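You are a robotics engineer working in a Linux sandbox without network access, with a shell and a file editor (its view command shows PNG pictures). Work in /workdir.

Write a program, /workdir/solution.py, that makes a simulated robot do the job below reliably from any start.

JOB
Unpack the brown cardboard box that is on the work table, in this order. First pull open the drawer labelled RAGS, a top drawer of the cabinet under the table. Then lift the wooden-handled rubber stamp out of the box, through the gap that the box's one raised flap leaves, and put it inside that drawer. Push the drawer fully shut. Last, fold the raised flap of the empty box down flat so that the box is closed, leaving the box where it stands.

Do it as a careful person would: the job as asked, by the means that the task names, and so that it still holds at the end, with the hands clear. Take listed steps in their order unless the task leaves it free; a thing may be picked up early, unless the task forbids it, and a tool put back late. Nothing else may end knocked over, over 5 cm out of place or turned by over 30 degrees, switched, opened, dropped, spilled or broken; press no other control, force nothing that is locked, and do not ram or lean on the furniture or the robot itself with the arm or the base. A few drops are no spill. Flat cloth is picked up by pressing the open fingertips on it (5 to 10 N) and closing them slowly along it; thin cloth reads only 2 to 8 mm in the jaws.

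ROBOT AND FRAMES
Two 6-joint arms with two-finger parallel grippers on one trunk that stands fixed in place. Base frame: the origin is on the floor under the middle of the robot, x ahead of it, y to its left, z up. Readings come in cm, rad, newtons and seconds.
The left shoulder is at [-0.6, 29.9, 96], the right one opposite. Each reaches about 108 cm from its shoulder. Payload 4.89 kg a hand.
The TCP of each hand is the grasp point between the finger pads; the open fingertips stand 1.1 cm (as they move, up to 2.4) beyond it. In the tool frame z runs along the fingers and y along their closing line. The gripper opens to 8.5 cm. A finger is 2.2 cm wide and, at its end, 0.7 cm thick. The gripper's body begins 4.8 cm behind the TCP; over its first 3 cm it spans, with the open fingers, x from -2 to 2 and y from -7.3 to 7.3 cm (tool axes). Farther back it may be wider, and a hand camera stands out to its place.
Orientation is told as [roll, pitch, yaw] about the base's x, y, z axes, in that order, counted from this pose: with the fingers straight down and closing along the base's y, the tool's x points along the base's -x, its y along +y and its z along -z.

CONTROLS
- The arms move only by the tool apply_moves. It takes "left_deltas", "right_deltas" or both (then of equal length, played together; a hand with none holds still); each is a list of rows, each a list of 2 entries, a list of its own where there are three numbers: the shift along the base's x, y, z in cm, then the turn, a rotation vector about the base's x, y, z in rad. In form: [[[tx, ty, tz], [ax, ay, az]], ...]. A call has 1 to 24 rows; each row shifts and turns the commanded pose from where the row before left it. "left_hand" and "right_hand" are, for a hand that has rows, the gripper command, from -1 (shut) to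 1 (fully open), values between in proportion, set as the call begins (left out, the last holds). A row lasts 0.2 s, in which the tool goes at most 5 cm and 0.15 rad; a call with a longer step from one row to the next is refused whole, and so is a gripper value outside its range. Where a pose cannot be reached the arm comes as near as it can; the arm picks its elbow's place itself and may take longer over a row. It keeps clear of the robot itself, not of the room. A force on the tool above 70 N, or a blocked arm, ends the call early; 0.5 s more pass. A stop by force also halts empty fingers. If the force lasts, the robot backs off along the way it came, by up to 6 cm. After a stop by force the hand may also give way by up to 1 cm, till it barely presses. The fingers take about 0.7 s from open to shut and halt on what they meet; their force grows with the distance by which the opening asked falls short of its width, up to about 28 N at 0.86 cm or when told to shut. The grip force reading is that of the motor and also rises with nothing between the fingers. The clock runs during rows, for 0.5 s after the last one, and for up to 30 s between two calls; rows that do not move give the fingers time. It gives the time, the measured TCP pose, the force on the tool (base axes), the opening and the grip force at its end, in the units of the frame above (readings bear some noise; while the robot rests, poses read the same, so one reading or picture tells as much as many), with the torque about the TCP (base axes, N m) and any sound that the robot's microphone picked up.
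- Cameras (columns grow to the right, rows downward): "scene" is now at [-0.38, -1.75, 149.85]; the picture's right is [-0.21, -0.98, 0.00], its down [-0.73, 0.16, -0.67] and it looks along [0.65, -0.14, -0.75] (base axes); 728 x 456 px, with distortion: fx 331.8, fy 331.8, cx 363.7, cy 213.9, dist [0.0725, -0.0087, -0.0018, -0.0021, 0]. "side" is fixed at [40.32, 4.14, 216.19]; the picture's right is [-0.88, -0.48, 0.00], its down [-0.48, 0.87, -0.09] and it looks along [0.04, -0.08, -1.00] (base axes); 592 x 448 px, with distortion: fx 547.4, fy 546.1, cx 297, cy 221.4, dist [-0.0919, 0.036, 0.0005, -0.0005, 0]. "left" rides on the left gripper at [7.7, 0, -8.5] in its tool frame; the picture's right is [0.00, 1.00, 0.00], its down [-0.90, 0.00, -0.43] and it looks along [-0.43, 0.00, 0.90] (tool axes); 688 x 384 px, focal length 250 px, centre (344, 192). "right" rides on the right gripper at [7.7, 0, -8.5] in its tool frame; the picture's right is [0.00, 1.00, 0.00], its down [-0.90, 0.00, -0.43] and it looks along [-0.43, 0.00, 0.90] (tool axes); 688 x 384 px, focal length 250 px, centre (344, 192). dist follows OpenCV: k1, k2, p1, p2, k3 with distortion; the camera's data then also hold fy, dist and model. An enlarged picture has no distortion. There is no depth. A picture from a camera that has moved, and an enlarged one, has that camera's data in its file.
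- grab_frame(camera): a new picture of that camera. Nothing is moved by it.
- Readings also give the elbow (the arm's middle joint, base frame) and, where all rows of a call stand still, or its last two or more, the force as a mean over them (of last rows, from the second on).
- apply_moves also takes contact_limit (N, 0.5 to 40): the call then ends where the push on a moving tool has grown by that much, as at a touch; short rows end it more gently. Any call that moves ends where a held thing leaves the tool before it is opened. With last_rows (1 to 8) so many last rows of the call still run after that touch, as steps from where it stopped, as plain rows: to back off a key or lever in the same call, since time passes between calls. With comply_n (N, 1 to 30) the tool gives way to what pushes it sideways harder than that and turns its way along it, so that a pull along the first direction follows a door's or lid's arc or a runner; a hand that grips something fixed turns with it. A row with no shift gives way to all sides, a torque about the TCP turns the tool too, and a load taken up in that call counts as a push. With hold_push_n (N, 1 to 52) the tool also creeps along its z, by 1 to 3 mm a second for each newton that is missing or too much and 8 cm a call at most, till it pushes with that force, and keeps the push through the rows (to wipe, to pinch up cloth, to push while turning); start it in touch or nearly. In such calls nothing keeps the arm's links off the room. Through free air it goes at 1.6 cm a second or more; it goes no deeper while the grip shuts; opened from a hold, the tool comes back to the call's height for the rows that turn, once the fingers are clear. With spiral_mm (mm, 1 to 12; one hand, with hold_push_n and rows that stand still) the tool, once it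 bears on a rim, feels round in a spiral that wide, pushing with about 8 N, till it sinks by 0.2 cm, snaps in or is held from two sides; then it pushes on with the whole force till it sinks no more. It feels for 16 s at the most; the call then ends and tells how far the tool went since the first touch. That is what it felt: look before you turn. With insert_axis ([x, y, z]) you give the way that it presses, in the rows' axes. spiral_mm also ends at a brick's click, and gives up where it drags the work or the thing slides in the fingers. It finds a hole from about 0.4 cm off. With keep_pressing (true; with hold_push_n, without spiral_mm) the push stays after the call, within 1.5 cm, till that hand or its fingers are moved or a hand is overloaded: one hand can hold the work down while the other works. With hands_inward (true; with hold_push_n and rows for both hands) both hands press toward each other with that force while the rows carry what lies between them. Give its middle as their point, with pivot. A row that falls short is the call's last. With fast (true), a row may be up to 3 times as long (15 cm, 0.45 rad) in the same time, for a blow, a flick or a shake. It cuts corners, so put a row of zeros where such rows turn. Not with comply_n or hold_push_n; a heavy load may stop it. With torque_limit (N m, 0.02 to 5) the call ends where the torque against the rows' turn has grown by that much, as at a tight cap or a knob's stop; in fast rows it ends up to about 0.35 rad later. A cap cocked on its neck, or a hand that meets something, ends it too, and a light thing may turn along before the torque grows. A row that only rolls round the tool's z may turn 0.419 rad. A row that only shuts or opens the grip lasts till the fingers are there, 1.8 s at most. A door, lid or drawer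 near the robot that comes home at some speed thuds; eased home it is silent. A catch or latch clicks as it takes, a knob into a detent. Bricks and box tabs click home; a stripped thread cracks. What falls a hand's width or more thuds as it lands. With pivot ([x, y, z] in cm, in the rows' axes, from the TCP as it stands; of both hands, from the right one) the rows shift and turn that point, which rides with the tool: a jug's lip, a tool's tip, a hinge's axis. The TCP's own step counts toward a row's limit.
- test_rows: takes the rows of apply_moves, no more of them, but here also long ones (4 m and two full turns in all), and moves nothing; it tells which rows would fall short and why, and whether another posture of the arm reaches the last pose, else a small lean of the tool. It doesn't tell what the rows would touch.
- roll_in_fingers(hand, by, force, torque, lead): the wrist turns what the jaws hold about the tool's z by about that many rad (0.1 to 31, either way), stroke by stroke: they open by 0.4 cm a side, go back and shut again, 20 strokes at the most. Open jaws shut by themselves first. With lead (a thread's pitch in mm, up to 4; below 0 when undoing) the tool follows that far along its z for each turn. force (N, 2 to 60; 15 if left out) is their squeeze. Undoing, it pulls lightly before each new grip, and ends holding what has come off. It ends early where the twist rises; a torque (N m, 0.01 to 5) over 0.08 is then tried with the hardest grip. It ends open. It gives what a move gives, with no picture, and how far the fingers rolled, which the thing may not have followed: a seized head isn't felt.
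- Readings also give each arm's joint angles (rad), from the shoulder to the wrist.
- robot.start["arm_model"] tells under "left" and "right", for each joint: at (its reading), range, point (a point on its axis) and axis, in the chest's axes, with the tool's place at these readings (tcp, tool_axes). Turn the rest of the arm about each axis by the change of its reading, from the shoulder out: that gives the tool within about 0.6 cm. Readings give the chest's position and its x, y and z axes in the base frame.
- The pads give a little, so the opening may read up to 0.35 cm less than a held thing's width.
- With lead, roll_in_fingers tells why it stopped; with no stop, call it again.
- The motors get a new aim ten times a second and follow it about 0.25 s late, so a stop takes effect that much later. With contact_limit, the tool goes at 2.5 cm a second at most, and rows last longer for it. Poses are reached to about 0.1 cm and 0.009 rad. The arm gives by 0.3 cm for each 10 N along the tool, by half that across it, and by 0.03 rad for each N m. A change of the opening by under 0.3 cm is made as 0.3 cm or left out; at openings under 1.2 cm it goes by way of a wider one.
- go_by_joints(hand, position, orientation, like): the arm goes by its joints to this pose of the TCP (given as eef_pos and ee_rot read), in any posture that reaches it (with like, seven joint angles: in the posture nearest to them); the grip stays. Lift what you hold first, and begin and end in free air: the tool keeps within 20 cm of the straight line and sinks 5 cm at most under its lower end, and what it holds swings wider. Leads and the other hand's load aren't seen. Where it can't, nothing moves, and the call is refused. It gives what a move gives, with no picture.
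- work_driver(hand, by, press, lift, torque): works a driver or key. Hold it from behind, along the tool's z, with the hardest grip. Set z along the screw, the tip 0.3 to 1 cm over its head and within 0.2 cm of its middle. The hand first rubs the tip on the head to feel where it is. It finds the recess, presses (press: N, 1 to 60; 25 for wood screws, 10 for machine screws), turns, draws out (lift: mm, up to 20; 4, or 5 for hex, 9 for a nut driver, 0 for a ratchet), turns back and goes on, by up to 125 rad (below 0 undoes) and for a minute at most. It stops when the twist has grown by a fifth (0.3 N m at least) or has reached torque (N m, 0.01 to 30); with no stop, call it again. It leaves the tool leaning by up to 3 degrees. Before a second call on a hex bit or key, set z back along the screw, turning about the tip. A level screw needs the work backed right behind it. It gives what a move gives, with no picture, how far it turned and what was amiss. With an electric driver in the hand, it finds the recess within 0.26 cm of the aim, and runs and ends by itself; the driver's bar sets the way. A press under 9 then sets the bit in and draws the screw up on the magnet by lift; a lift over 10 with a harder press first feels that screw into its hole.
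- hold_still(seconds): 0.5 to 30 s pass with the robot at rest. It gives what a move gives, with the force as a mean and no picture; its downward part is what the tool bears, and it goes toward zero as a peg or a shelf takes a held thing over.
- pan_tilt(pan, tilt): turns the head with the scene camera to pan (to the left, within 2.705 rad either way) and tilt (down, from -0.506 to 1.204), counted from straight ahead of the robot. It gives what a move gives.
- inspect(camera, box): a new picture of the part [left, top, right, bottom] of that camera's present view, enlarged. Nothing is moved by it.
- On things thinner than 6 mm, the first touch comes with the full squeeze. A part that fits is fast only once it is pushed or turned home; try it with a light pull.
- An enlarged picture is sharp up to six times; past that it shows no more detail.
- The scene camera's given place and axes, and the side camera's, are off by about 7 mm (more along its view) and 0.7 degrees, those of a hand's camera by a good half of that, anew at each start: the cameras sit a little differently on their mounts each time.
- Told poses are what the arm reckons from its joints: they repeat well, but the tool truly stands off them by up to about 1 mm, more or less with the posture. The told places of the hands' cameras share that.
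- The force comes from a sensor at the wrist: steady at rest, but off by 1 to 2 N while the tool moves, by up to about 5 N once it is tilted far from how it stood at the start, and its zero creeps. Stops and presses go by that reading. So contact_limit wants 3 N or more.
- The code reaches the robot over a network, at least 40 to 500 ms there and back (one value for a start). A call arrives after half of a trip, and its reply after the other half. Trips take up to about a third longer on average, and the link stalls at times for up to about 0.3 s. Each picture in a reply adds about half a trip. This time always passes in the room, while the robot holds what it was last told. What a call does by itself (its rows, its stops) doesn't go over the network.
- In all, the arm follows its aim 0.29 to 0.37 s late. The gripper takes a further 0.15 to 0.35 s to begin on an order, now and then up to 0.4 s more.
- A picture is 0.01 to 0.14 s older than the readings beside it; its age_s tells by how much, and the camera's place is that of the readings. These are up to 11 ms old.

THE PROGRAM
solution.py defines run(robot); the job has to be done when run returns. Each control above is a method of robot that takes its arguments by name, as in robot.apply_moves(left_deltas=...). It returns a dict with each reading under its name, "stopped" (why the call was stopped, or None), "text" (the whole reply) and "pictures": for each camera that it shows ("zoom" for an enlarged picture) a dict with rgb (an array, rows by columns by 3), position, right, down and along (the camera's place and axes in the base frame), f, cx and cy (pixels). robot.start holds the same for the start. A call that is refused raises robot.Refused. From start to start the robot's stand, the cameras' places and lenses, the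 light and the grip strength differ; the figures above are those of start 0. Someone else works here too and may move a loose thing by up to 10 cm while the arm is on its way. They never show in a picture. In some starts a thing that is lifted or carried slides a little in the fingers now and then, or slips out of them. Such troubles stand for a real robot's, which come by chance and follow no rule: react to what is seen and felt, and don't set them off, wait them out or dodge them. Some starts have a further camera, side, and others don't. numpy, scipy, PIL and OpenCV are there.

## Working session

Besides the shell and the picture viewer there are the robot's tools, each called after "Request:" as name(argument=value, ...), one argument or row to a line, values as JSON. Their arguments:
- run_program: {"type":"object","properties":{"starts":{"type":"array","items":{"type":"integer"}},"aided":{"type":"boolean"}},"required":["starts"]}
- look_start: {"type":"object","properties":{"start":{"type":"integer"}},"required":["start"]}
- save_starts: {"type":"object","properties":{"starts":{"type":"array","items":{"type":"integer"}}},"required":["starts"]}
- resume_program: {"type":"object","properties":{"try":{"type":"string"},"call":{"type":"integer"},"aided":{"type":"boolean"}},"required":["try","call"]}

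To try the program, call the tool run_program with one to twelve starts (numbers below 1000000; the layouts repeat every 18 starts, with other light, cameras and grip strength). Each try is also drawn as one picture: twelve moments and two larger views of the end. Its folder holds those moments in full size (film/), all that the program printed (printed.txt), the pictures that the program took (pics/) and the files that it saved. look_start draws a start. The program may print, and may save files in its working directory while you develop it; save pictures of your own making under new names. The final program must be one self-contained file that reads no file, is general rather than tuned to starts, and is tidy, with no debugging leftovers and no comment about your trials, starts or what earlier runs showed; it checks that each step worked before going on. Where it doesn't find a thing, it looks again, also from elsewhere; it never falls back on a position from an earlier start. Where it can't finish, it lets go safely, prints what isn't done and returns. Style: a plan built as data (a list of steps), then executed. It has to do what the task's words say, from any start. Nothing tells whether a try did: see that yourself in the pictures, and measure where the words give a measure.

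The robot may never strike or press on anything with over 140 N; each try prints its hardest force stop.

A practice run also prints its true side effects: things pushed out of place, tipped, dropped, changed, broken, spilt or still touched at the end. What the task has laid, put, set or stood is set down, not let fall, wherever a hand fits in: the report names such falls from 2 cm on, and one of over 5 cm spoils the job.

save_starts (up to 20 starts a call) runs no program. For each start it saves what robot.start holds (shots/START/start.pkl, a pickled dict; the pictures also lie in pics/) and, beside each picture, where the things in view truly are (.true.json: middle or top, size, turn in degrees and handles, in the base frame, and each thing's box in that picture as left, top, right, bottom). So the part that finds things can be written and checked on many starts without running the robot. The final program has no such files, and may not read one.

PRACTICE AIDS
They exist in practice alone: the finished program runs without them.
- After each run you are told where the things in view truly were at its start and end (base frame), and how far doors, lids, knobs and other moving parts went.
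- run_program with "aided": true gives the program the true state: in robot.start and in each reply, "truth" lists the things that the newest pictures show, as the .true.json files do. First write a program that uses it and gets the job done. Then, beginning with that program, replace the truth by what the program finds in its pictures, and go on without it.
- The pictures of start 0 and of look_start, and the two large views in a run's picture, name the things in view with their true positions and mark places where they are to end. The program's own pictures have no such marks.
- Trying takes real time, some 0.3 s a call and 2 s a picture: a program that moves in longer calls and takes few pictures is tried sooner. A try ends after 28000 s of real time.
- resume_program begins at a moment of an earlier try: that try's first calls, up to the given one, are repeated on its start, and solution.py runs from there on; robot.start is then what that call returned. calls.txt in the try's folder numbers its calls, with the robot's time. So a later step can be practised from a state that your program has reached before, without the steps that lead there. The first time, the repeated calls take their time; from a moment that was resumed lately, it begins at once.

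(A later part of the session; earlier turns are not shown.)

```bash
cd /workdir; ls; cat build.sh; wc -l src/*.py; cat src/f_robot.py
```

```text
base.py
build.sh
collect1.py
collect2.py
d2.py
data.py
dbg.py
geo.py
good_013.py
good_017.py
ik.py
lg.sh
lg2.py
mont.py
pics
runs
shots
show.py
sol.py
solution.py
src
stage1.py
stage2.py
stage3.py
start0
summ.py
t.py
t_b.py
t_b2.py
t_c2.py
t_cal.py
t_d.py
t_fit.py
t_g.py
t_g2.py
t_h.py
t_rect.py
t_s.py
t_s2.py
t_s3.py
cat src/[a-z]_*.py > sol.py
  225 src/a_head.py
  121 src/b_drawer.py
  154 src/c_box.py
  109 src/d_stamp.py
  142 src/e_grasp.py
   96 src/f_robot.py
  391 src/g_steps.py
   68 src/h_plan.py
 1306 total
# ---------------------------------------------------------------- the robot

class Body:
    """The robot, its newest readings and what is known of its cameras."""

    def __init__(self, robot):
        self.robot = robot
        self.readings = robot.start
        self.whites = {}
        self.errors = {}

    def call(self, control, **arguments):
        self.readings = getattr(self.robot, control)(**arguments)
        return self.readings["stopped"]

    def picture(self, camera):
        return self.robot.grab_frame(camera=camera)["pictures"][camera]

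    def first_views(self):
        """Views from the head and both open hands, which also give the cameras' colour casts and mounts."""
        pictures = {camera: self.picture(camera) for camera in ("scene", *SIDES)}
        for camera, picture in pictures.items():
            self.whites[camera] = white_of(picture)
            if camera in SIDES:
                self.errors[camera] = mount_error([self.robot.start["pictures"].get(camera, picture), picture])
        return [self.view(camera, picture) for camera, picture in pictures.items()]

    def view(self, camera, picture=None):
        return View(picture or self.picture(camera), self.whites[camera], self.errors.get(camera))

    def zoom(self, window):
        return View(self.robot.inspect(camera="scene", box=window)["pictures"]["zoom"], self.whites["scene"])


class Arm:
    def __init__(self, body, hand):
        self.body, self.hand, self.side = body, hand, SIDES[hand]

    @property
    def place(self):
        return np.array(self.body.readings[self.hand + "_eef_pos"], float)

    @property
    def axes(self):
        return Rotation.from_euler("xyz", self.body.readings[self.hand + "_ee_rot"]).as_matrix() @ TOOL_DOWN

    @property
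    def opening(self):
        return self.body.readings[self.hand + "_opening"]

    @property
    def holding(self):
        return self.opening > 0.6 and self.body.readings[self.hand + "_gripper_force"] > 5

    def view(self):
        return self.body.view(self.hand)

    def rows(self, places, axes=None, step=2.5, count=None):
        """Rows through these places that turn the tool evenly to axes, never by way of a half twist."""
        corners = np.vstack([self.place, places])
        along = np.concatenate([[0], np.cumsum(np.linalg.norm(np.diff(corners, axis=0), axis=1) + 1e-6)])
        first, last = self.axes, self.axes if axes is None else axes
        twists = twist_of(first), twist_of(last)
        angle = abs(twists[1] - twists[0]) + np.arccos(np.clip(first[:, 2] @ last[:, 2], -1, 1))
        shares = np.linspace(0, 1, (count or int(max(along[-1] / step, angle / 0.12)) + 1) + 1)
        path = np.column_stack([np.interp(shares * along[-1], along, c) for c in corners.T])
        turns = [tool_axes(unit((1 - s) * first[:, 2] + s * last[:, 2]), np.interp(s, [0, 1], twists)) for s in shares]
        return [[shift.tolist(), Rotation.from_matrix(b @ a.T).as_rotvec().tolist()]
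                for shift, a, b in zip(np.diff(path, axis=0), turns, turns[1:])]

    def play(self, rows, opening=None, **options):
        """Run the rows; gives the reason if they were stopped."""
        if opening is not None:
            options[self.hand + "_hand"] = float(np.clip(2 * opening / FULL_OPENING - 1, -1, 1))
        for first in range(0, len(rows), 24):
            stopped = self.body.call("apply_moves", **{self.hand + "_deltas": rows[first:first + 24]}, **options)
            if stopped:
                return stopped
        return None

    def move(self, places, axes=None, step=2.5, **options):
        """Go through free air; a stop on the way, or falling short, is trouble."""
        stopped = self.play(self.rows(places, axes, step), **options)
        if stopped:
            raise Trouble(stopped)
        if np.linalg.norm(self.place - np.atleast_2d(places)[-1]) > 1.5:
            raise Trouble(f"the {self.hand} arm fell short of its aim")

    def feel(self, places, limit, step=0.25, axes=None):
        """Creep on till something is touched; tells whether it was."""
        return bool(self.play(self.rows(places, axes, step), contact_limit=limit))

    def grip(self, opening, **options):
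        self.play([[[0.0] * 3, [0.0] * 3]] * 7, opening, **options)
```

```bash
cd /workdir; cat src/g_steps.py src/h_plan.py
```

```text
# ---------------------------------------------------------------- getting about

CRUISE_LEAN = np.radians(20)

# Where to look from, try by try: the head's pan and tilt, and the place of the left hand.
OUTLOOKS = [(0.0, 0.8, [30, 29, 130]), (0.0, 0.95, [36, 33, 126]),
            (-0.5, 0.85, [30, 29, 130]), (0.5, 0.85, [30, 29, 130])]


class Job:
    """What has been found and done so far."""

    def __init__(self, robot):
        self.body = Body(robot)
        self.arms = [Arm(self.body, hand) for hand in SIDES]
        self.arm = None          # the arm that does the work
        self.handle = None       # the handle of the shut drawer
        self.home = None         # the tool's place when it holds that handle
        self.drawn = 0.0         # how far the drawer is out
        self.spot = None         # the place on the drawer's floor for the stamp
        self.box = None
        self.stamp = None
        self.grip = None

    def axes(self, twist, lean=0.0):
        """The tool's axes with the fingers down or leaning ahead, and the camera twisted to the outer side."""
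        return tool_axes(lean_to(self.handle.yaw, lean), self.handle.yaw - self.arm.side * twist)

    def in_front(self, point):
        """Whether the point is on the robot's side of the table's edge."""
        return (point - self.handle.middle) @ self.handle.inward < 3.0

    def in_box(self, point):
        return not self.in_front(point) and point[2] < self.box.z


def level_with(point, z):
    return np.array([point[0], point[1], z])


def straightened(axes):
    return tool_axes(-UP, twist_of(axes))


def fly(job, goal, twist):
    """Rise till the hand, and the stamp in it, pass over the raised flap, and go till over the goal."""
    arm, box = job.arm, job.box
    height = box.z + box.flap + 9.5
    if job.in_box(arm.place):
        arm.feel(arm.place - 2 * arm.axes[:, 2], 8, step=0.5)
        arm.feel(box.gap_middle + 3 * UP, 8, step=0.5, axes=straightened(arm.axes))
    if arm.place[2] < height - 3:
        arm.move(level_with(arm.place - job.handle.inward, height),
                 tool_axes(lean_to(job.handle.yaw, CRUISE_LEAN), twist_of(arm.axes)))
    arm.move(level_with(goal, height), job.axes(twist, CRUISE_LEAN))


def go_before_table(job, goal, axes, **options):
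    """Go to a place in front of the table, over the raised flap and the open drawer."""
    arm, clear = job.arm, job.handle.z + 22
    if not job.in_front(arm.place):
        fly(job, goal, SQUARE)
    arm.move([level_with(point, max(point[2], clear)) for point in (arm.place, goal)], axes, **options)
    if goal[2] < clear:
        arm.move(goal)


def stand_back(job, pan, place):
    """Take both hands up beside the head's view, open and looking at the table."""
    arguments = {}
    for arm in job.arms:
        yaw = pan - 0.5 * arm.side
        rows = arm.rows(np.multiply(place, [1, arm.side, 1]), tool_axes(lean_to(yaw, 0.55), yaw), count=22)
        arguments.update({arm.hand + "_deltas": rows, arm.hand + "_hand": 1.0})
    stopped = job.body.call("apply_moves", **arguments)
    if stopped:
        raise Trouble(stopped)


def put_down(job):
    """Lower the held stamp till a second touch shows that it stands on something, and let go."""
    arm, before = job.arm, np.inf
    while before - arm.place[2] > 0.3:
        before = arm.place[2]
        touched = arm.feel(level_with(arm.place, job.spot[2] - 1), 3.5)
        if not arm.holding:
            raise Trouble("the stamp has slipped out of the fingers")
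        if not touched:
            raise Trouble("nothing was felt under the stamp")
    arm.grip(arm.opening + (0.8 if job.in_box(arm.place) else 2.2))


def survey(job, attempt):
    """Find the labelled drawer and the box from afar, and choose the arm."""
    body = job.body
    pan, tilt, place = OUTLOOKS[attempt]
    stand_back(job, pan, place)
    body.call("pan_tilt", pan=pan, tilt=tilt)
    head, *hands = body.first_views()
    for ends in sorted(handle_candidates(head), key=lambda ends: ends[:, 1].mean()):
        guess = handle_at(head, ends, head.place[2] - 70)
        if label_match(body.zoom(label_window(ends, head)), guess, LABEL) > 0.5:
            break
    else:
        raise Trouble(f"no drawer labelled {LABEL} is in sight")
    job.handle = range_handle(head, ends, hands)
    job.box = find_box([head, *hands], job.handle.yaw)
    if job.box is None:
        raise Trouble("no cardboard box is in sight")
    job.arm = max(job.arms, key=lambda arm: arm.side * job.box.gap_middle[1])


def withdraw(job, attempt):
    stand_back(job, 0.0, OUTLOOKS[0][2])


# ---------------------------------------------------------------- working the drawer

HANDLE_LEAN = np.radians(42)
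HANDLE_OPENING = 4.2
PULL = 22.0


def sight_handle(job, guess, stations):
    """Measure the handle in close views, taken at these leans and distances."""
    views = []
    for lean, back in stations:
        place, axes = guess.middle - back * lean_to(guess.yaw, lean), job.axes(SQUARE, min(lean, HANDLE_LEAN))
        if views:
            job.arm.move(place, axes)
        else:
            go_before_table(job, place, axes, opening=HANDLE_OPENING)
        views.append(job.arm.view())
    handle, share = fit_handle(guess, views)
    if share < 0.7:
        raise Trouble("the handle does not show where it should be")
    return handle


def find_drawer_again(job):
    """Measure from above how far the drawer is out."""
    handle = sight_handle(job, job.handle.pulled(job.drawn), [(0.2, 26), (0.55, 22)])
    job.drawn = (job.handle.middle - handle.middle) @ job.handle.inward


def take_handle(job, place):
    arm, axes = job.arm, job.axes(SQUARE, HANDLE_LEAN)
    if np.linalg.norm(arm.place - place) > 20:
        go_before_table(job, place - 5 * axes[:, 2], axes, opening=HANDLE_OPENING)
    else:
        arm.move(place - 5 * axes[:, 2], axes)
    arm.feel(place, 8, step=0.5)
    arm.grip(0, comply_n=3)
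    if not arm.holding or arm.opening > 3:
        let_go_of_handle(job)
        raise Trouble("the fingers missed the handle")


def let_go_of_handle(job):
    job.arm.grip(HANDLE_OPENING)
    job.arm.move(job.arm.place - 4 * job.arm.axes[:, 2])


def open_drawer(job, attempt):
    arm = job.arm
    if job.home is None:
        job.handle = sight_handle(job, job.handle, [(0.55 - 0.1 * attempt, 24), (1.1, 17 + attempt)])
        take_handle(job, job.handle.middle + 0.55 * UP)
        job.home = arm.place
    else:
        find_drawer_again(job)
        take_handle(job, job.home - job.drawn * job.handle.inward)
    arm.play(arm.rows(job.home - PULL * job.handle.inward, step=1.5), comply_n=6)
    held, way = arm.holding, job.home - arm.place
    job.drawn = np.linalg.norm(way)
    let_go_of_handle(job)
    if not held or job.drawn < PULL - 4:
        raise Trouble("the drawer did not come out far enough")
    job.handle = job.handle._replace(yaw=np.arctan2(way[1], way[0]))


def choose_spot(job, attempt):
    """Pick a free place on the drawer's floor, as near its front as the hand fits."""
    handle = job.handle
    middle = handle.pulled(job.drawn - 14).middle - 6 * UP
    go_before_table(job, middle + 36 * UP + 5 * job.arm.side * handle.along, job.axes(SQUARE))
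    job.spot = freest(job.arm.view(), middle + np.outer(span(0.6 * handle.half, 0.5), handle.along))


def shut_drawer(job, attempt):
    """Ease the drawer home by its handle, till it stops where it was first taken."""
    arm, inward = job.arm, job.handle.inward
    if attempt:
        find_drawer_again(job)
    take_handle(job, job.home - job.drawn * inward)
    arm.play(arm.rows(job.home - 1.5 * inward, step=1.5), comply_n=6)
    home = arm.feel(job.home + 1.5 * inward, 10) and arm.holding
    job.drawn = (job.home - arm.place) @ inward
    let_go_of_handle(job)
    if not home or job.drawn > 0.4:
        raise Trouble("the drawer did not go fully home")


# ---------------------------------------------------------------- working the box

WIDE_FOLD = -0.8


def look_at_box(job, attempt, free=("x", "y", "yaw", "fold")):
    """Measure the box in two views from above, and once more if it has been moved. Gives the views."""
    arm = job.arm
    for _ in range(3):
        before, views = job.box, []
        for ahead, aside in ((-5 + attempt, 6), (0, -4)):
            fly(job, before.gap_middle + before.axes @ [ahead, arm.side * aside, 0], SQUARE)
            views.append(arm.view())
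        box, fit = max((refine_box(guess, views, free) for guess in (before, follow_box(before, views))),
                       key=lambda fit: fit[1])
        print("box", np.round(box, 2).tolist(), round(fit, 2))
        if fit < 0.22:
            raise Trouble("the box does not show clearly")
        job.box = box
        if np.linalg.norm(box.gap_middle - before.gap_middle) < 4:
            break
    return views


def bend_flap_back(job):
    """Push the raised flap outward with the shut fingertips, so that the hand can lean and go deeper."""
    arm, box = job.arm, job.box
    arm.move(box.gap_middle + box.flap * UP, job.axes(0), opening=0)
    tips = [box.place(box.on_flap(box.flap - 1.7, fold, -1.4)) for fold in np.linspace(box.fold, WIDE_FOLD, 6)]
    arm.move(np.array(tips) + tip_reach(0) * UP, step=0.7)
    arm.move(box.gap_middle + box.flap * UP)
    job.box = box._replace(fold=WIDE_FOLD)


def fold_flap(job, attempt):
    """Push the flap over along its arc with the shut fingertips, and press it flat."""
    look_at_box(job, attempt)
    arm, box = job.arm, job.box

    def tip_at(fold, off):
        lean = np.interp(fold, [-1.0, -0.1, 0.2, 0.5, 0.9, 1.2, 1.5], np.radians([75, 50, 50, 45, 35, 20, 10]))
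        axes = tool_axes(lean_to(box.yaw, lean), box.yaw)
        return box.place(box.on_flap(0.75 * box.flap, fold, off)) - tip_reach(0) * axes[:, 2], axes

    near, axes = tip_at(box.fold, 2.5)
    fly(job, near - 6 * axes[:, 2], SQUARE)
    arm.move(near - 6 * axes[:, 2], axes, opening=0)
    for fold in np.linspace(box.fold, 1.48, int(max(1.48 - box.fold, 0) / 0.35) + 2):
        arm.move(*tip_at(fold, 1), step=1)
    touched = arm.feel(tip_at(np.pi / 2, -1)[0], 4, step=0.2)
    over_lid = arm.place[2] - tip_reach(0) - box.z
    arm.move(arm.place + 10 * UP)
    job.box = box._replace(fold=np.pi / 2)
    print("flap left up", touched, over_lid)
    if not touched or over_lid > 1.2:
        raise Trouble("the flap did not go down flat")


def see_box_closed(job, attempt):
    views = look_at_box(job, attempt)
    job.box = max((job.box._replace(fold=fold) for fold in np.arange(-1.0, 1.6, 0.05)),
                  key=lambda box: top_match(box, views, 1.5))
    if job.box.fold < 1.4:
        raise Trouble("the flap has come up again")


# ---------------------------------------------------------------- moving the stamp

def views_from(job, places, axes, **options):
    views = []
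    for place in places:
        job.arm.move(place, axes, **options)
        views.append(job.arm.view())
    return views


def search_box(job, above, places, twist):
    views = above[-1:] + views_from(job, job.box.gap_middle + places @ job.box.axes.T, job.axes(twist), opening=4.7)
    box = job.box
    floor = box.place([box.flap / 2 + 3, 0, 0.5 - box.height])
    return find_stamp(views, floor, (box.flap / 2 + 3, box.gap_half + 8), 0.2 if job.stamp else 1.6, box.gap_corners)


def search_gap(job, above):
    return search_box(job, above, np.array([[0, 0, 10.3], [0, 0, 3.3]]), DIAGONAL)


def search_under_lid(job, above):
    return search_box(job, above, np.array([[5, -3, 4], [5, 3, 4]]), 0.0)


def search_lid(job, above):
    box = job.box
    return find_stamp(above, box.place([box.flap, 0, 0]), (box.flap, box.half), 0.4)


def search_drawer(job, above):
    side, along = job.arm.side, job.handle.along
    go_before_table(job, job.spot + 28 * UP, job.axes(SQUARE))
    views = views_from(job, [job.spot + 28 * UP + aside * side * along for aside in (-6, 4, 14)], job.axes(SQUARE))
    return find_stamp(views, job.spot, (9, 2 * job.handle.half), 0.8)


# Where to look for the stamp, try by try; the last two are for one that has slipped on its way.
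SEARCHES = [search_gap, search_under_lid, search_lid, search_drawer]


def look_for_stamp(job, attempt):
    if job.arm.holding:
        put_down(job)
    first_sight = job.stamp is None
    above = look_at_box(job, attempt, ("x", "y", "yaw", "fold") + ("z", "half", "depth") * first_sight)
    job.stamp = SEARCHES[attempt % 2 if first_sight else attempt](job, above)
    if first_sight:
        job.box = job.box._replace(bottom=job.stamp.ground - 0.4)


def draw_stamp_nearer(job, first, last):
    """Hook the shut fingertips behind the lying stamp's block, and slide it along the floor."""
    arm, fingers = job.arm, first.axes[:, 2]
    print("drag", np.round([first.place, fingers, last.place, last.axes[:, 2]], 2).tolist(), round(twist_of(first.axes), 2), round(first.room, 2))
    arm.move(job.box.gap_middle + 5 * UP, straightened(first.axes), opening=0)
    arm.move(first.place - STAND_OFF * fingers, first.axes, step=0.8)
    arm.feel(first.place, 4)
    if np.linalg.norm(arm.place - first.place) < 0.7:
        arm.feel(last.place, 6, step=0.35, axes=last.axes)


def plan_grip(job, attempt):
    """Choose the grip. Where the hand does not fit, make room and have the stamp looked at again."""
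    box, stamp, side = job.box, job.stamp, job.arm.side
    in_drawer = job.in_front(stamp.knob)
    room_at = partial(room_in_drawer, job.handle, job.drawn) if in_drawer else partial(room_in_box, box, side)
    job.grip = best_grip(stamp, box.yaw, side, room_at)
    g = job.grip; print("grip", np.round([g.place, g.axes[:, 2]], 2).tolist(), round(twist_of(g.axes), 2), g.opening, round(g.room, 2))
    if job.grip.room < 0.15 and not in_drawer and box.fold > WIDE_FOLD + 0.25:
        bend_flap_back(job)
        raise Trouble("the flap was in the way")
    if job.grip.room < 0.15 and stamp.rest == "on its side" and job.in_box(stamp.knob):
        first, last = best_pull(stamp, box, side)
        if first.room > -0.5 and np.linalg.norm(last.place - first.place) > 0.4:
            draw_stamp_nearer(job, first, last)
            raise Trouble("the stamp was too far from the gap")
    if job.grip.room < -0.1:
        raise Trouble("the hand has no room")


def lift_stamp(job, attempt):
    arm, box, grip = job.arm, job.box, job.grip
    stand_off = grip.place - STAND_OFF * grip.axes[:, 2]
    if job.in_box(job.stamp.knob):
        entry, axes = box.gap_middle + 3.3 * UP, job.axes(SQUARE)
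        mouth = box.gap_middle + gap_shift(job.stamp, grip, axes, box)
        way_out = [(grip.place - grip.axes[:, 2], grip.axes), (mouth - 2 * UP, axes), (mouth + 8.5 * UP, axes)]
    else:
        entry = stand_off + 10 * UP
        way_out = [(stand_off, grip.axes), (entry, straightened(grip.axes))]
    arm.move(entry, straightened(grip.axes), opening=grip.opening)
    arm.move(stand_off, grip.axes, step=0.8)
    arm.feel(grip.place, 4, step=0.35)
    if np.linalg.norm(arm.place - grip.place) > 1.0:
        raise Trouble("the hand met something on its way to the stamp")
    arm.grip(0)
    if not arm.holding or arm.opening > grip.opening - 0.3:
        arm.grip(grip.opening)
        raise Trouble("the fingers missed the stamp")
    for place, axes in way_out:
        caught = arm.feel(place, 8, step=0.5, axes=axes)
        if not arm.holding:
            raise Trouble("the stamp has slipped out of the fingers")
        if caught:
            raise Trouble("the stamp has caught on something")


def set_stamp_down(job, attempt):
    arm = job.arm
    go_before_table(job, job.spot + 11 * UP, job.axes(DIAGONAL))
    put_down(job)
    job.spot = level_with(arm.place, min(job.spot[2], arm.place[2] - 2))
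    arm.move(arm.place + 14 * UP)


def see_stamp_in_drawer(job, attempt):
    along = job.arm.side * job.handle.along
    views = views_from(job, [job.spot + (22 + 3 * attempt) * UP + aside * along for aside in (-4, 5)], job.axes(SQUARE))
    find_stamp(views, job.spot, (4 + 3 * attempt,) * 2, 2.4)


# ---------------------------------------------------------------- the plan

# A step may fail so many times in a row; after a failure the plan goes on from again_from.
Step = namedtuple("Step", "goal action tries again_from", defaults=[None])

PLAN = [
    Step("find the drawer and the box", survey, len(OUTLOOKS)),
    Step("pull the drawer open", open_drawer, 3),
    Step("find room in the drawer", choose_spot, 2),
    Step("find the stamp", look_for_stamp, len(SEARCHES)),
    Step("get at the stamp", plan_grip, 6, look_for_stamp),
    Step("lift the stamp out of the box", lift_stamp, 6, look_for_stamp),
    Step("set the stamp down in the drawer", set_stamp_down, 4, look_for_stamp),
    Step("see that the stamp is in the drawer", see_stamp_in_drawer, 3),
    Step("push the drawer shut", shut_drawer, 3),
    Step("fold the flap down", fold_flap, 3),
    Step("see that the box is closed", see_box_closed, 3, fold_flap),
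    Step("take the hands clear", withdraw, 2),
]


def execute(plan, job, setbacks):
    """Do the steps in their order, again where they fail. Gives the steps that are not done."""
    actions = [step.action for step in plan]
    failures = [0] * len(plan)
    index = 0
    while index < len(plan):
        step = plan[index]
        try:
            step.action(job, failures[index])
        except setbacks as trouble:
            print(f"Trouble trying to {step.goal}: {trouble}")
            failures[index] += 1
            if failures[index] == step.tries:
                break
            index = actions.index(step.again_from or step.action)
        else:
            failures[index] = 0
            index += 1
    return plan[index:]


def let_go(job, attempt):
    """Free the working hand of whatever it holds, and lift it clear."""
    arm = job.arm
    if arm is None:
        return
    if arm.holding and arm.opening < 1.55:
        let_go_of_handle(job)
    elif arm.holding:
        put_down(job)
    fly(job, arm.place, SQUARE)


RETREAT = [
    Step("let go safely", let_go, 2),
    Step("take the hands clear", withdraw, 2),
]


def run(robot):
    job, setbacks = Job(robot), (Trouble, robot.Refused)
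    undone = execute(PLAN, job, setbacks)
    if undone:
        execute(RETREAT, job, setbacks)
        print("Not done:", "; ".join(step.goal for step in undone))
    else:
        print("The job is done.")
```

```bash
cd /workdir; cat src/e_grasp.py src/d_stamp.py; cat stage3.py dbg.py
```

```text
# ---------------------------------------------------------------- where the hand fits

# Half the hand's width along its closing line: a row for each opening, a column for each
# distance behind the grasp point. Farther back stand its body and its camera.
OPENINGS = [0.0, 3.2, 4.7, 6.5]
DEPTHS = [1.0, 3.0, 4.0, 5.0, 6.0, 7.0, 8.5]
HALF_WIDTHS = np.array([[1.6, 3.5, 4.3, 5.1, 5.9, 6.0, 6.0],
                        [3.1, 4.8, 5.2, 5.6, 6.1, 6.5, 6.5],
                        [3.8, 5.5, 5.7, 6.0, 6.25, 6.5, 6.6],
                        [4.6, 6.2, 6.4, 6.5, 6.55, 6.65, 6.7]])
BODY_CORNERS = [(9.3, 1.4), (3.0, 3.0), (-3.0, 3.0), (-5.5, 1.8)]
SHOULDER = np.array([-0.6, 29.9, 96.0])
WRIST_BEHIND, WRIST_RADIUS, WRIST_REACH = 24.2, 4.2, 88.5

# Twists of the hand: closing towards the robot, and closing along the gap's diagonal.
SQUARE, DIAGONAL = np.pi / 2, np.radians(124)
STAND_OFF = 3.5

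Grip = namedtuple("Grip", "place axes opening room")


def tip_reach(opening):
    """How far the fingertips stand beyond the grasp point."""
    return np.interp(opening, OPENINGS, [2.4, 2.35, 2.15, 1.8])


def hand_points(places, turns, opening):
    """For each pose of the tool, points along the hand's outer edges."""
    widths = [np.interp(opening, OPENINGS, column) for column in HALF_WIDTHS.T]
    depths = np.arange(-tip_reach(opening), DEPTHS[-1], 0.45)
    outer = np.interp(depths, [depths[0], *DEPTHS], [opening / 2 + 0.7, *widths])
    parts = [np.column_stack([np.full_like(depths, x), outer, -depths]) for x in (-1.2, 1.2)]
    parts += [line([x, 1.5 + opening / 4, -3.5], [x, 2.5, -8.3], 10) for x in (-1.85, 1.85)]
    parts += [line([x, y, -8.3], [x, y, -19], 16) for x, y in BODY_CORNERS]
    half = np.vstack(parts)
    return places[:, None] + np.vstack([half, half * [1, -1, 1]]) @ np.swapaxes(turns, 1, 2)


def room_in_box(box, side, places, turns, opening):
    """For each pose of the tool in or on the box, the least room that the box and the arm's reach leave."""
    x, y, z = np.moveaxis(box.local(hand_points(places, turns, opening)), -1, 0)
    lid = np.inf
    for inside, level in ((box.gap_depth - x, 0.6), (box.gap_half - np.abs(y), -0.1)):
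        off = np.maximum(z - level, -1.2 - z)
        lid = np.minimum(lid, np.where(off > 0, np.maximum(off, inside), inside))
    flap_top = box.flap * np.cos(box.fold)
    front = np.where(z < 0, x, x * np.cos(box.fold) - z * np.sin(box.fold)) - 0.05
    front = np.maximum(front, z - flap_top - 0.25)
    wrists = places - WRIST_BEHIND * turns[:, :, 2]
    return np.min([lid.min(1), front.min(1), z.min(1) + box.height - 0.5,
                   wrists[:, 2] - WRIST_RADIUS - box.z - flap_top,
                   WRIST_REACH - np.linalg.norm(wrists - SHOULDER * [1, side, 1], axis=1)], axis=0)


def room_in_drawer(shut, drawn, places, turns, opening):
    """For each pose of the tool in the drawer, the least room to the drawer's front and the table's edge."""
    points = hand_points(places, turns, opening) - shut.middle
    depth, z = points @ shut.inward, points[..., 2]
    return np.minimum(np.maximum(depth + drawn - 6, z - 9), 3.4 - depth).min(1)


def tool_turns(yaw, twists):
    """Many ways to lean the hand at these twists, and how far each leans."""
    leans = [(0.0, 0.0), *product(np.radians(np.arange(0, 360, 20)), np.radians([3, 6, 10, 15, 21, 28, 35]))]
    turns = [tool_axes(lean_to(*lean), yaw + twist) for lean, twist in product(leans, twists)]
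    return np.array(turns), np.repeat([angle for _, angle in leans], len(twists))


def room_to_come_in(room_at, places, turns, opening):
    return np.minimum(*(room_at(places - back * turns[:, :, 2], turns, opening) for back in (0, STAND_OFF)))


def merit(room, costs):
    return 6 * np.minimum(room, 0.3) - costs


def holds(stamp, turns):
    """The ways to hold the stamp, the firmest first: the tool's places, the turns that suit, the opening."""
    across, closing, fingers = np.moveaxis(turns, 2, 0)
    along = np.abs(closing @ stamp.axes[:, 2])

    def by_knob(back, aside, off_centre, least_opening):
        places = stamp.knob - back * fingers + aside * across + off_centre * closing
        return places, along < 0.6, least_opening + 2 * abs(off_centre)

    if stamp.rest == "upright":
        return [by_knob(0.2, 0, 0, 4.7), by_knob(0.9, 0, 0, 4.2), *(by_knob(1.5, a, 0, 3.9) for a in (0, -0.7, 0.7))]
    return [*((top - (tip_reach(3) - 0.9) * fingers, along > 0.94, 3.0) for top in stamp.block_tops),
            *(by_knob(1.7, aside, off, 3.9) for off in (0, -0.4, 0.4, -0.8, 0.8, -1.2, 1.2) for aside in (0, -0.7, 0.7))]


def best_grip(stamp, yaw, side, room_at):
    """The grip that best joins a firm hold, an easy pose and room for the hand."""
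    twists = DIAGONAL + np.radians(np.arange(-72, 37, 6))
    turns, leans = tool_turns(yaw, -side * twists)
    costs = 2 * leans + 0.3 * np.resize(np.abs(twists - DIAGONAL), len(leans))
    options = []
    for rank, (places, suits, opening) in enumerate(holds(stamp, turns)):
        room = np.full(len(turns), -10.0)
        if suits.any():
            room[suits] = room_to_come_in(room_at, places[suits], turns[suits], opening)
        merits = merit(room, costs + (0.4 if stamp.rest == "upright" else 0.01) * rank)
        best = merits.argmax()
        options.append((merits[best], Grip(places[best], turns[best], opening, room[best])))
    return max(options, key=lambda option: option[0])[1]


def best_pull(stamp, box, side):
    """The first and last pose of shut fingertips that hook behind the lying stamp's block and draw it under the gap."""
    handle = stamp.axes[:, 2]
    part = stamp.block_tops[0] if abs(handle @ box.axes[:, 0]) > 0.7 else stamp.knob - 0.3 * handle
    wanted = (box.gap_middle - part) * [1, 1, 0]
    pull = max(-wanted @ handle, 0)
    options = []
    for sign, twist in product((-1, 1), np.radians([-115, -90, -65, 65, 90, 115])):
        aside, corner = sign * stamp.axes[:, 0], stamp.place([sign * 0.95, 0.5, BLOCK[2]])
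        shift = min(wanted @ aside, 0.7 * pull) * aside - pull * handle
        turns, leans = tool_turns(box.yaw, [twist])

        def hook(share, play):
            places = corner + share * shift - tip_reach(0) * turns[:, :, 2]
            for way in (aside, handle):
                x, y, z = (way @ turns).T
                places = places + np.outer(1.1 * np.abs(x) + 0.7 * np.abs(y) + np.maximum(z, 0) + play, way)
            room = room_to_come_in(partial(room_in_box, box, side), places, turns, 0)
            merits = merit(room, 2 * leans + 0.5 * np.linalg.norm(wanted - share * shift))
            best = merits.argmax()
            return merits[best], Grip(places[best], turns[best], 0, room[best])

        first, last = hook(0, 0.3), max((hook(share, 0) for share in (1, 0.7, 0.4)), key=lambda option: option[0])
        options.append((first[0] + last[0], first[1], last[1]))
    return max(options, key=lambda option: option[0])[1:]


def gap_shift(stamp, grip, axes, box):
    """How far off the gap's middle the tool has to rise, turned to axes, for the held stamp to pass."""
    corners = stamp.place(grid(*np.outer(BLOCK[:2], [-0.5, 0.5]), [0, BLOCK[2]]))
    spread = ((corners - grip.place) @ grip.axes @ axes.T @ box.axes)[:, :2]
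    room = np.array([box.gap_depth / 2, box.gap_half]) - 0.7
    return box.axes[:, :2] @ np.clip(0, -room - spread.min(0), room - spread.max(0))


# ---------------------------------------------------------------- the stamp

# An office stamp, in its own axes: from the middle of its rubber face, z along its handle.
BLOCK = np.array([6.2, 3.2, 1.75])
BLOCK_WITHIN_BEVELS = np.array([6.1, 2.7, 1.3])
KNOB_HEIGHT, KNOB_RADIUS = 6.15, 1.58
NECK = np.array([[1.9, 0.72], [3.4, 0.68], [5.4, 1.4]])

# The ways it can rest: its turn, and how high its knob then is.
RESTS = {"upright": (np.eye(3), KNOB_HEIGHT),
         "on its side": (turn([1, 0, 0], np.pi / 2), KNOB_RADIUS),
         "on its end": (turn([0, 1, 0], np.radians(107)), KNOB_RADIUS)}


class Stamp(namedtuple("Stamp", "x y z yaw rest")):
    """The stamp, placed by the middle of its knob."""

    @property
    def knob(self):
        return np.array(self[:3])

    @property
    def axes(self):
        return turn(UP, self.yaw) @ RESTS[self.rest][0]

    @property
    def ground(self):
        return self.z - RESTS[self.rest][1]

    @property
    def block_tops(self):
        """Places on the upper face of the block, when the stamp is lying."""
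        if self.rest == "on its end":
            return self.place([[-BLOCK[0] / 2, 0, BLOCK[2] / 2]])
        return self.place([[aside, BLOCK[1] / 2, BLOCK[2] / 2] for aside in (0, -2, 2)])

    def place(self, local):
        return self.knob + (np.asarray(local, float) - [0, 0, KNOB_HEIGHT]) @ self.axes.T

    def outline(self, eye):
        """The points and tangents of the edges that show from the eye."""
        axis, sight = self.axes[:, 2], unit(self.knob - eye)
        across = unit(np.cross(axis, sight))
        angles = np.linspace(0, 2 * np.pi, 32, endpoint=False)[:, None]
        spokes = np.cos(angles) * across + np.sin(angles) * np.cross(sight, across)
        spokes = spokes[spokes @ axis > -0.45]
        knob = (self.knob + KNOB_RADIUS * spokes, np.cross(sight, spokes))

        pairs = []
        for s, k in product((-1, 1), range(len(NECK) - 1)):
            pairs.append([self.place([0, 0, z]) + s * r * across for z, r in NECK[k:k + 2]])
        middle, half = self.place([0, 0, BLOCK[2] / 2]), BLOCK_WITHIN_BEVELS / 2
        local_eye = (eye - middle) @ self.axes
        for k, s, t in product(range(3), (-1, 1), (-1, 1)):
            signs = np.roll([0, s, t], k)
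            if (signs * local_eye > half).any():
                pairs.append([middle + self.axes @ ((signs + e * np.eye(3)[k]) * half) for e in (-0.9, 0.9)])
        counts = [int(np.linalg.norm(b - a) / 0.5) + 1 for a, b in pairs]
        points = np.vstack([line(a, b, n) for (a, b), n in zip(pairs, counts)])
        along = np.repeat([unit(b - a) for a, b in pairs], counts, axis=0)
        shown = np.linalg.norm(np.cross(unit(points - eye), self.knob - eye), axis=1) > KNOB_RADIUS + 0.05
        return np.vstack([knob[0], points[shown]]), np.vstack([knob[1], along[shown]])


def stamp_scorer(views, window, sigma):
    """Scores a stamp, at many shifts, by the edges that the views show through the window (None: all round)."""
    maps = []
    for view in views:
        shown = np.full(view.grey.shape, window is None, np.float32)
        if window is not None:
            cv2.fillConvexPoly(shown, cv2.convexHull(np.round(view.project(window)).astype(np.int32)), 1)
        shown[int(view.limits[1]):] = 0
        edges = view.edges(0.5) * shown
        maps.append(blur(np.dstack([edges.real, edges.imag, shown]), sigma))

    def score(stamp, shifts):
        total, count = 0.0, 40.0
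        for view, image in zip(views, maps):
            points, tangents = stamp.outline(view.place)
            wanted = view.edge_along(points, tangents)
            pixels = view.project((points + shifts[:, None]).astype(np.float32)).astype(np.float32)
            found = cv2.remap(image, pixels, None, cv2.INTER_LINEAR)
            total = total + found[..., 0] @ wanted.real + found[..., 1] @ wanted.imag
            count = count + found[..., 2].sum(1)
        best = np.argmax(total / count)
        return Stamp(*(stamp.knob + shifts[best]), *stamp[3:]), (total / count)[best]
    return score


def find_stamp(views, middle, reach, slack, window=None):
    """The stamp on the ground within reach (x, y) of the middle, whose height is known within slack."""
    def ranked(score, stamps, shifts):
        return sorted((score(stamp, shifts) for stamp in stamps), key=lambda fit: -fit[1])

    def sharpened(stamp):
        shifts = grid(span(0.6, 0.1), span(0.6, 0.1), span(min(slack, 0.8), 0.2))
        return ranked(fine, [stamp._replace(yaw=stamp.yaw + more) for more in span(0.16, 0.04)], shifts)[0]

    coarse, fine = stamp_scorer(views, window, 2.5), stamp_scorer(views, window, 1.0)
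    stamps = [Stamp(*(middle + height * UP), yaw, rest) for rest, (_, height) in RESTS.items()
              for yaw in np.arange(0, np.pi if rest == "upright" else 2 * np.pi, np.pi / 12)]
    guesses = ranked(coarse, stamps, grid(span(reach[0], 0.5), span(reach[1], 0.5), span(slack - 0.4, 1.0)))
    stamp, fit = max((sharpened(stamp) for stamp, _ in guesses[:8]), key=lambda fit: fit[1])
    print("stamp", np.round(stamp[:4], 2).tolist(), stamp.rest, round(fit, 2))
    if fit < 0.34:
        raise Trouble("the stamp is not in sight")
    return stamp




_done = []
def upset(job, attempt):
    """practice only: put the stamp out of place, once"""
    if _done: return
    _done.append(1)
    arm, box = job.arm, job.box
    rng = np.random.default_rng(int(abs(job.box.x * 1e4)))
    plan_grip(job, 0); lift_stamp(job, 0)
    arm.move(box.gap_middle + 0.5 * UP, step=.8)
    ang = rng.uniform(-np.pi, np.pi)
    lean = rng.uniform(.25, .55) * (1 if abs(np.sin(ang)) > .6 else .6)
    tw = twist_of(job.grip.axes) + rng.uniform(-.4, .4)
    arm.feel(box.gap_middle + [rng.normal(0, .5), rng.normal(0, .5), -1.0], 6, step=.7, axes=tool_axes(-UP, twist_of(job.grip.axes)))
    arm.feel(arm.place + [0, 0, 1.0], 6, step=.7, axes=tool_axes(lean_to(ang, lean), tw))
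    arm.grip(4.0)
    job.body.call("hold_still", seconds=1)
    job.body.picture(arm.hand)
    t = TRUTH.get('rubber stamp', {})
    print(f"# upset {t.get('centre')} {t.get('yaw')} {t.get('tilt')}")
    raise Trouble("staged drop")
PLAN.insert(4, Step("upset", upset, 2, look_for_stamp))


_run = run
TRUTH = {}
def run(robot):
    import sys, pickle, time
    out = sys.stdout
    log = open('log.txt', 'w', buffering=1)
    class Tee:
        def write(s, t):
            log.write(t)
            if t.startswith(('Trouble', 'Not done', 'The job', '#')): out.write(t[:230] + '\n')
        def flush(s): pass
    pics = []
    class Proxy:
        start = robot.start
        Refused = robot.Refused
        def __getattr__(s, name):
            def call(**kw):
                r = getattr(robot, name)(**kw)
                for t in r.get('truth') or []:
                    if t['name'] in ('rubber stamp', 'cardboard box front flap') and r.get('pictures'):
                        if TRUTH.get(t['name'], {}).get('centre') != t['centre']: log.write('   TRUE ' + t['name'][-5:] + str({k: t[k] for k in ('centre', 'yaw', 'tilt', 'handles', 'pivot') if k in t}) + '\n')
                        TRUTH[t['name']] = {k: v for k, v in t.items()}
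                if r.get('pictures'):
                    who = [f.function for f in __import__('inspect').stack() if f.function in [st.action.__name__ for st in PLAN]]
                    for c, p in r['pictures'].items(): pics.append((who[-1] if who else '', c, p, dict(TRUTH)))
                    log.write(f'   pic {len(pics)-1} {name} {kw}\n')
                elif name == 'test_rows':
                    log.write(f'   test {r["text"]}\n')
                else:
                    hs = [h for h in SIDES if h + '_deltas' in kw] or ['right']
                    h = hs[-1]
                    log.write(f"  t={r['clock']} {name[:5]} {h[0]} n={len(kw.get(h+'_deltas', []))} { {k: round(v,2) for k, v in kw.items() if 'deltas' not in k} } at {r[h+'_eef_pos']} {r[h+'_ee_rot']} F {r[h+'_wrist_force']} op {r[h+'_opening']} {(r['stopped'] or '')[:90]}\n")
                return r
            return call
    sys.stdout = Tee()
    try:
        _run(Proxy())
    finally:
        sys.stdout = out
        pickle.dump(pics, open('pics.pkl', 'wb'))
```

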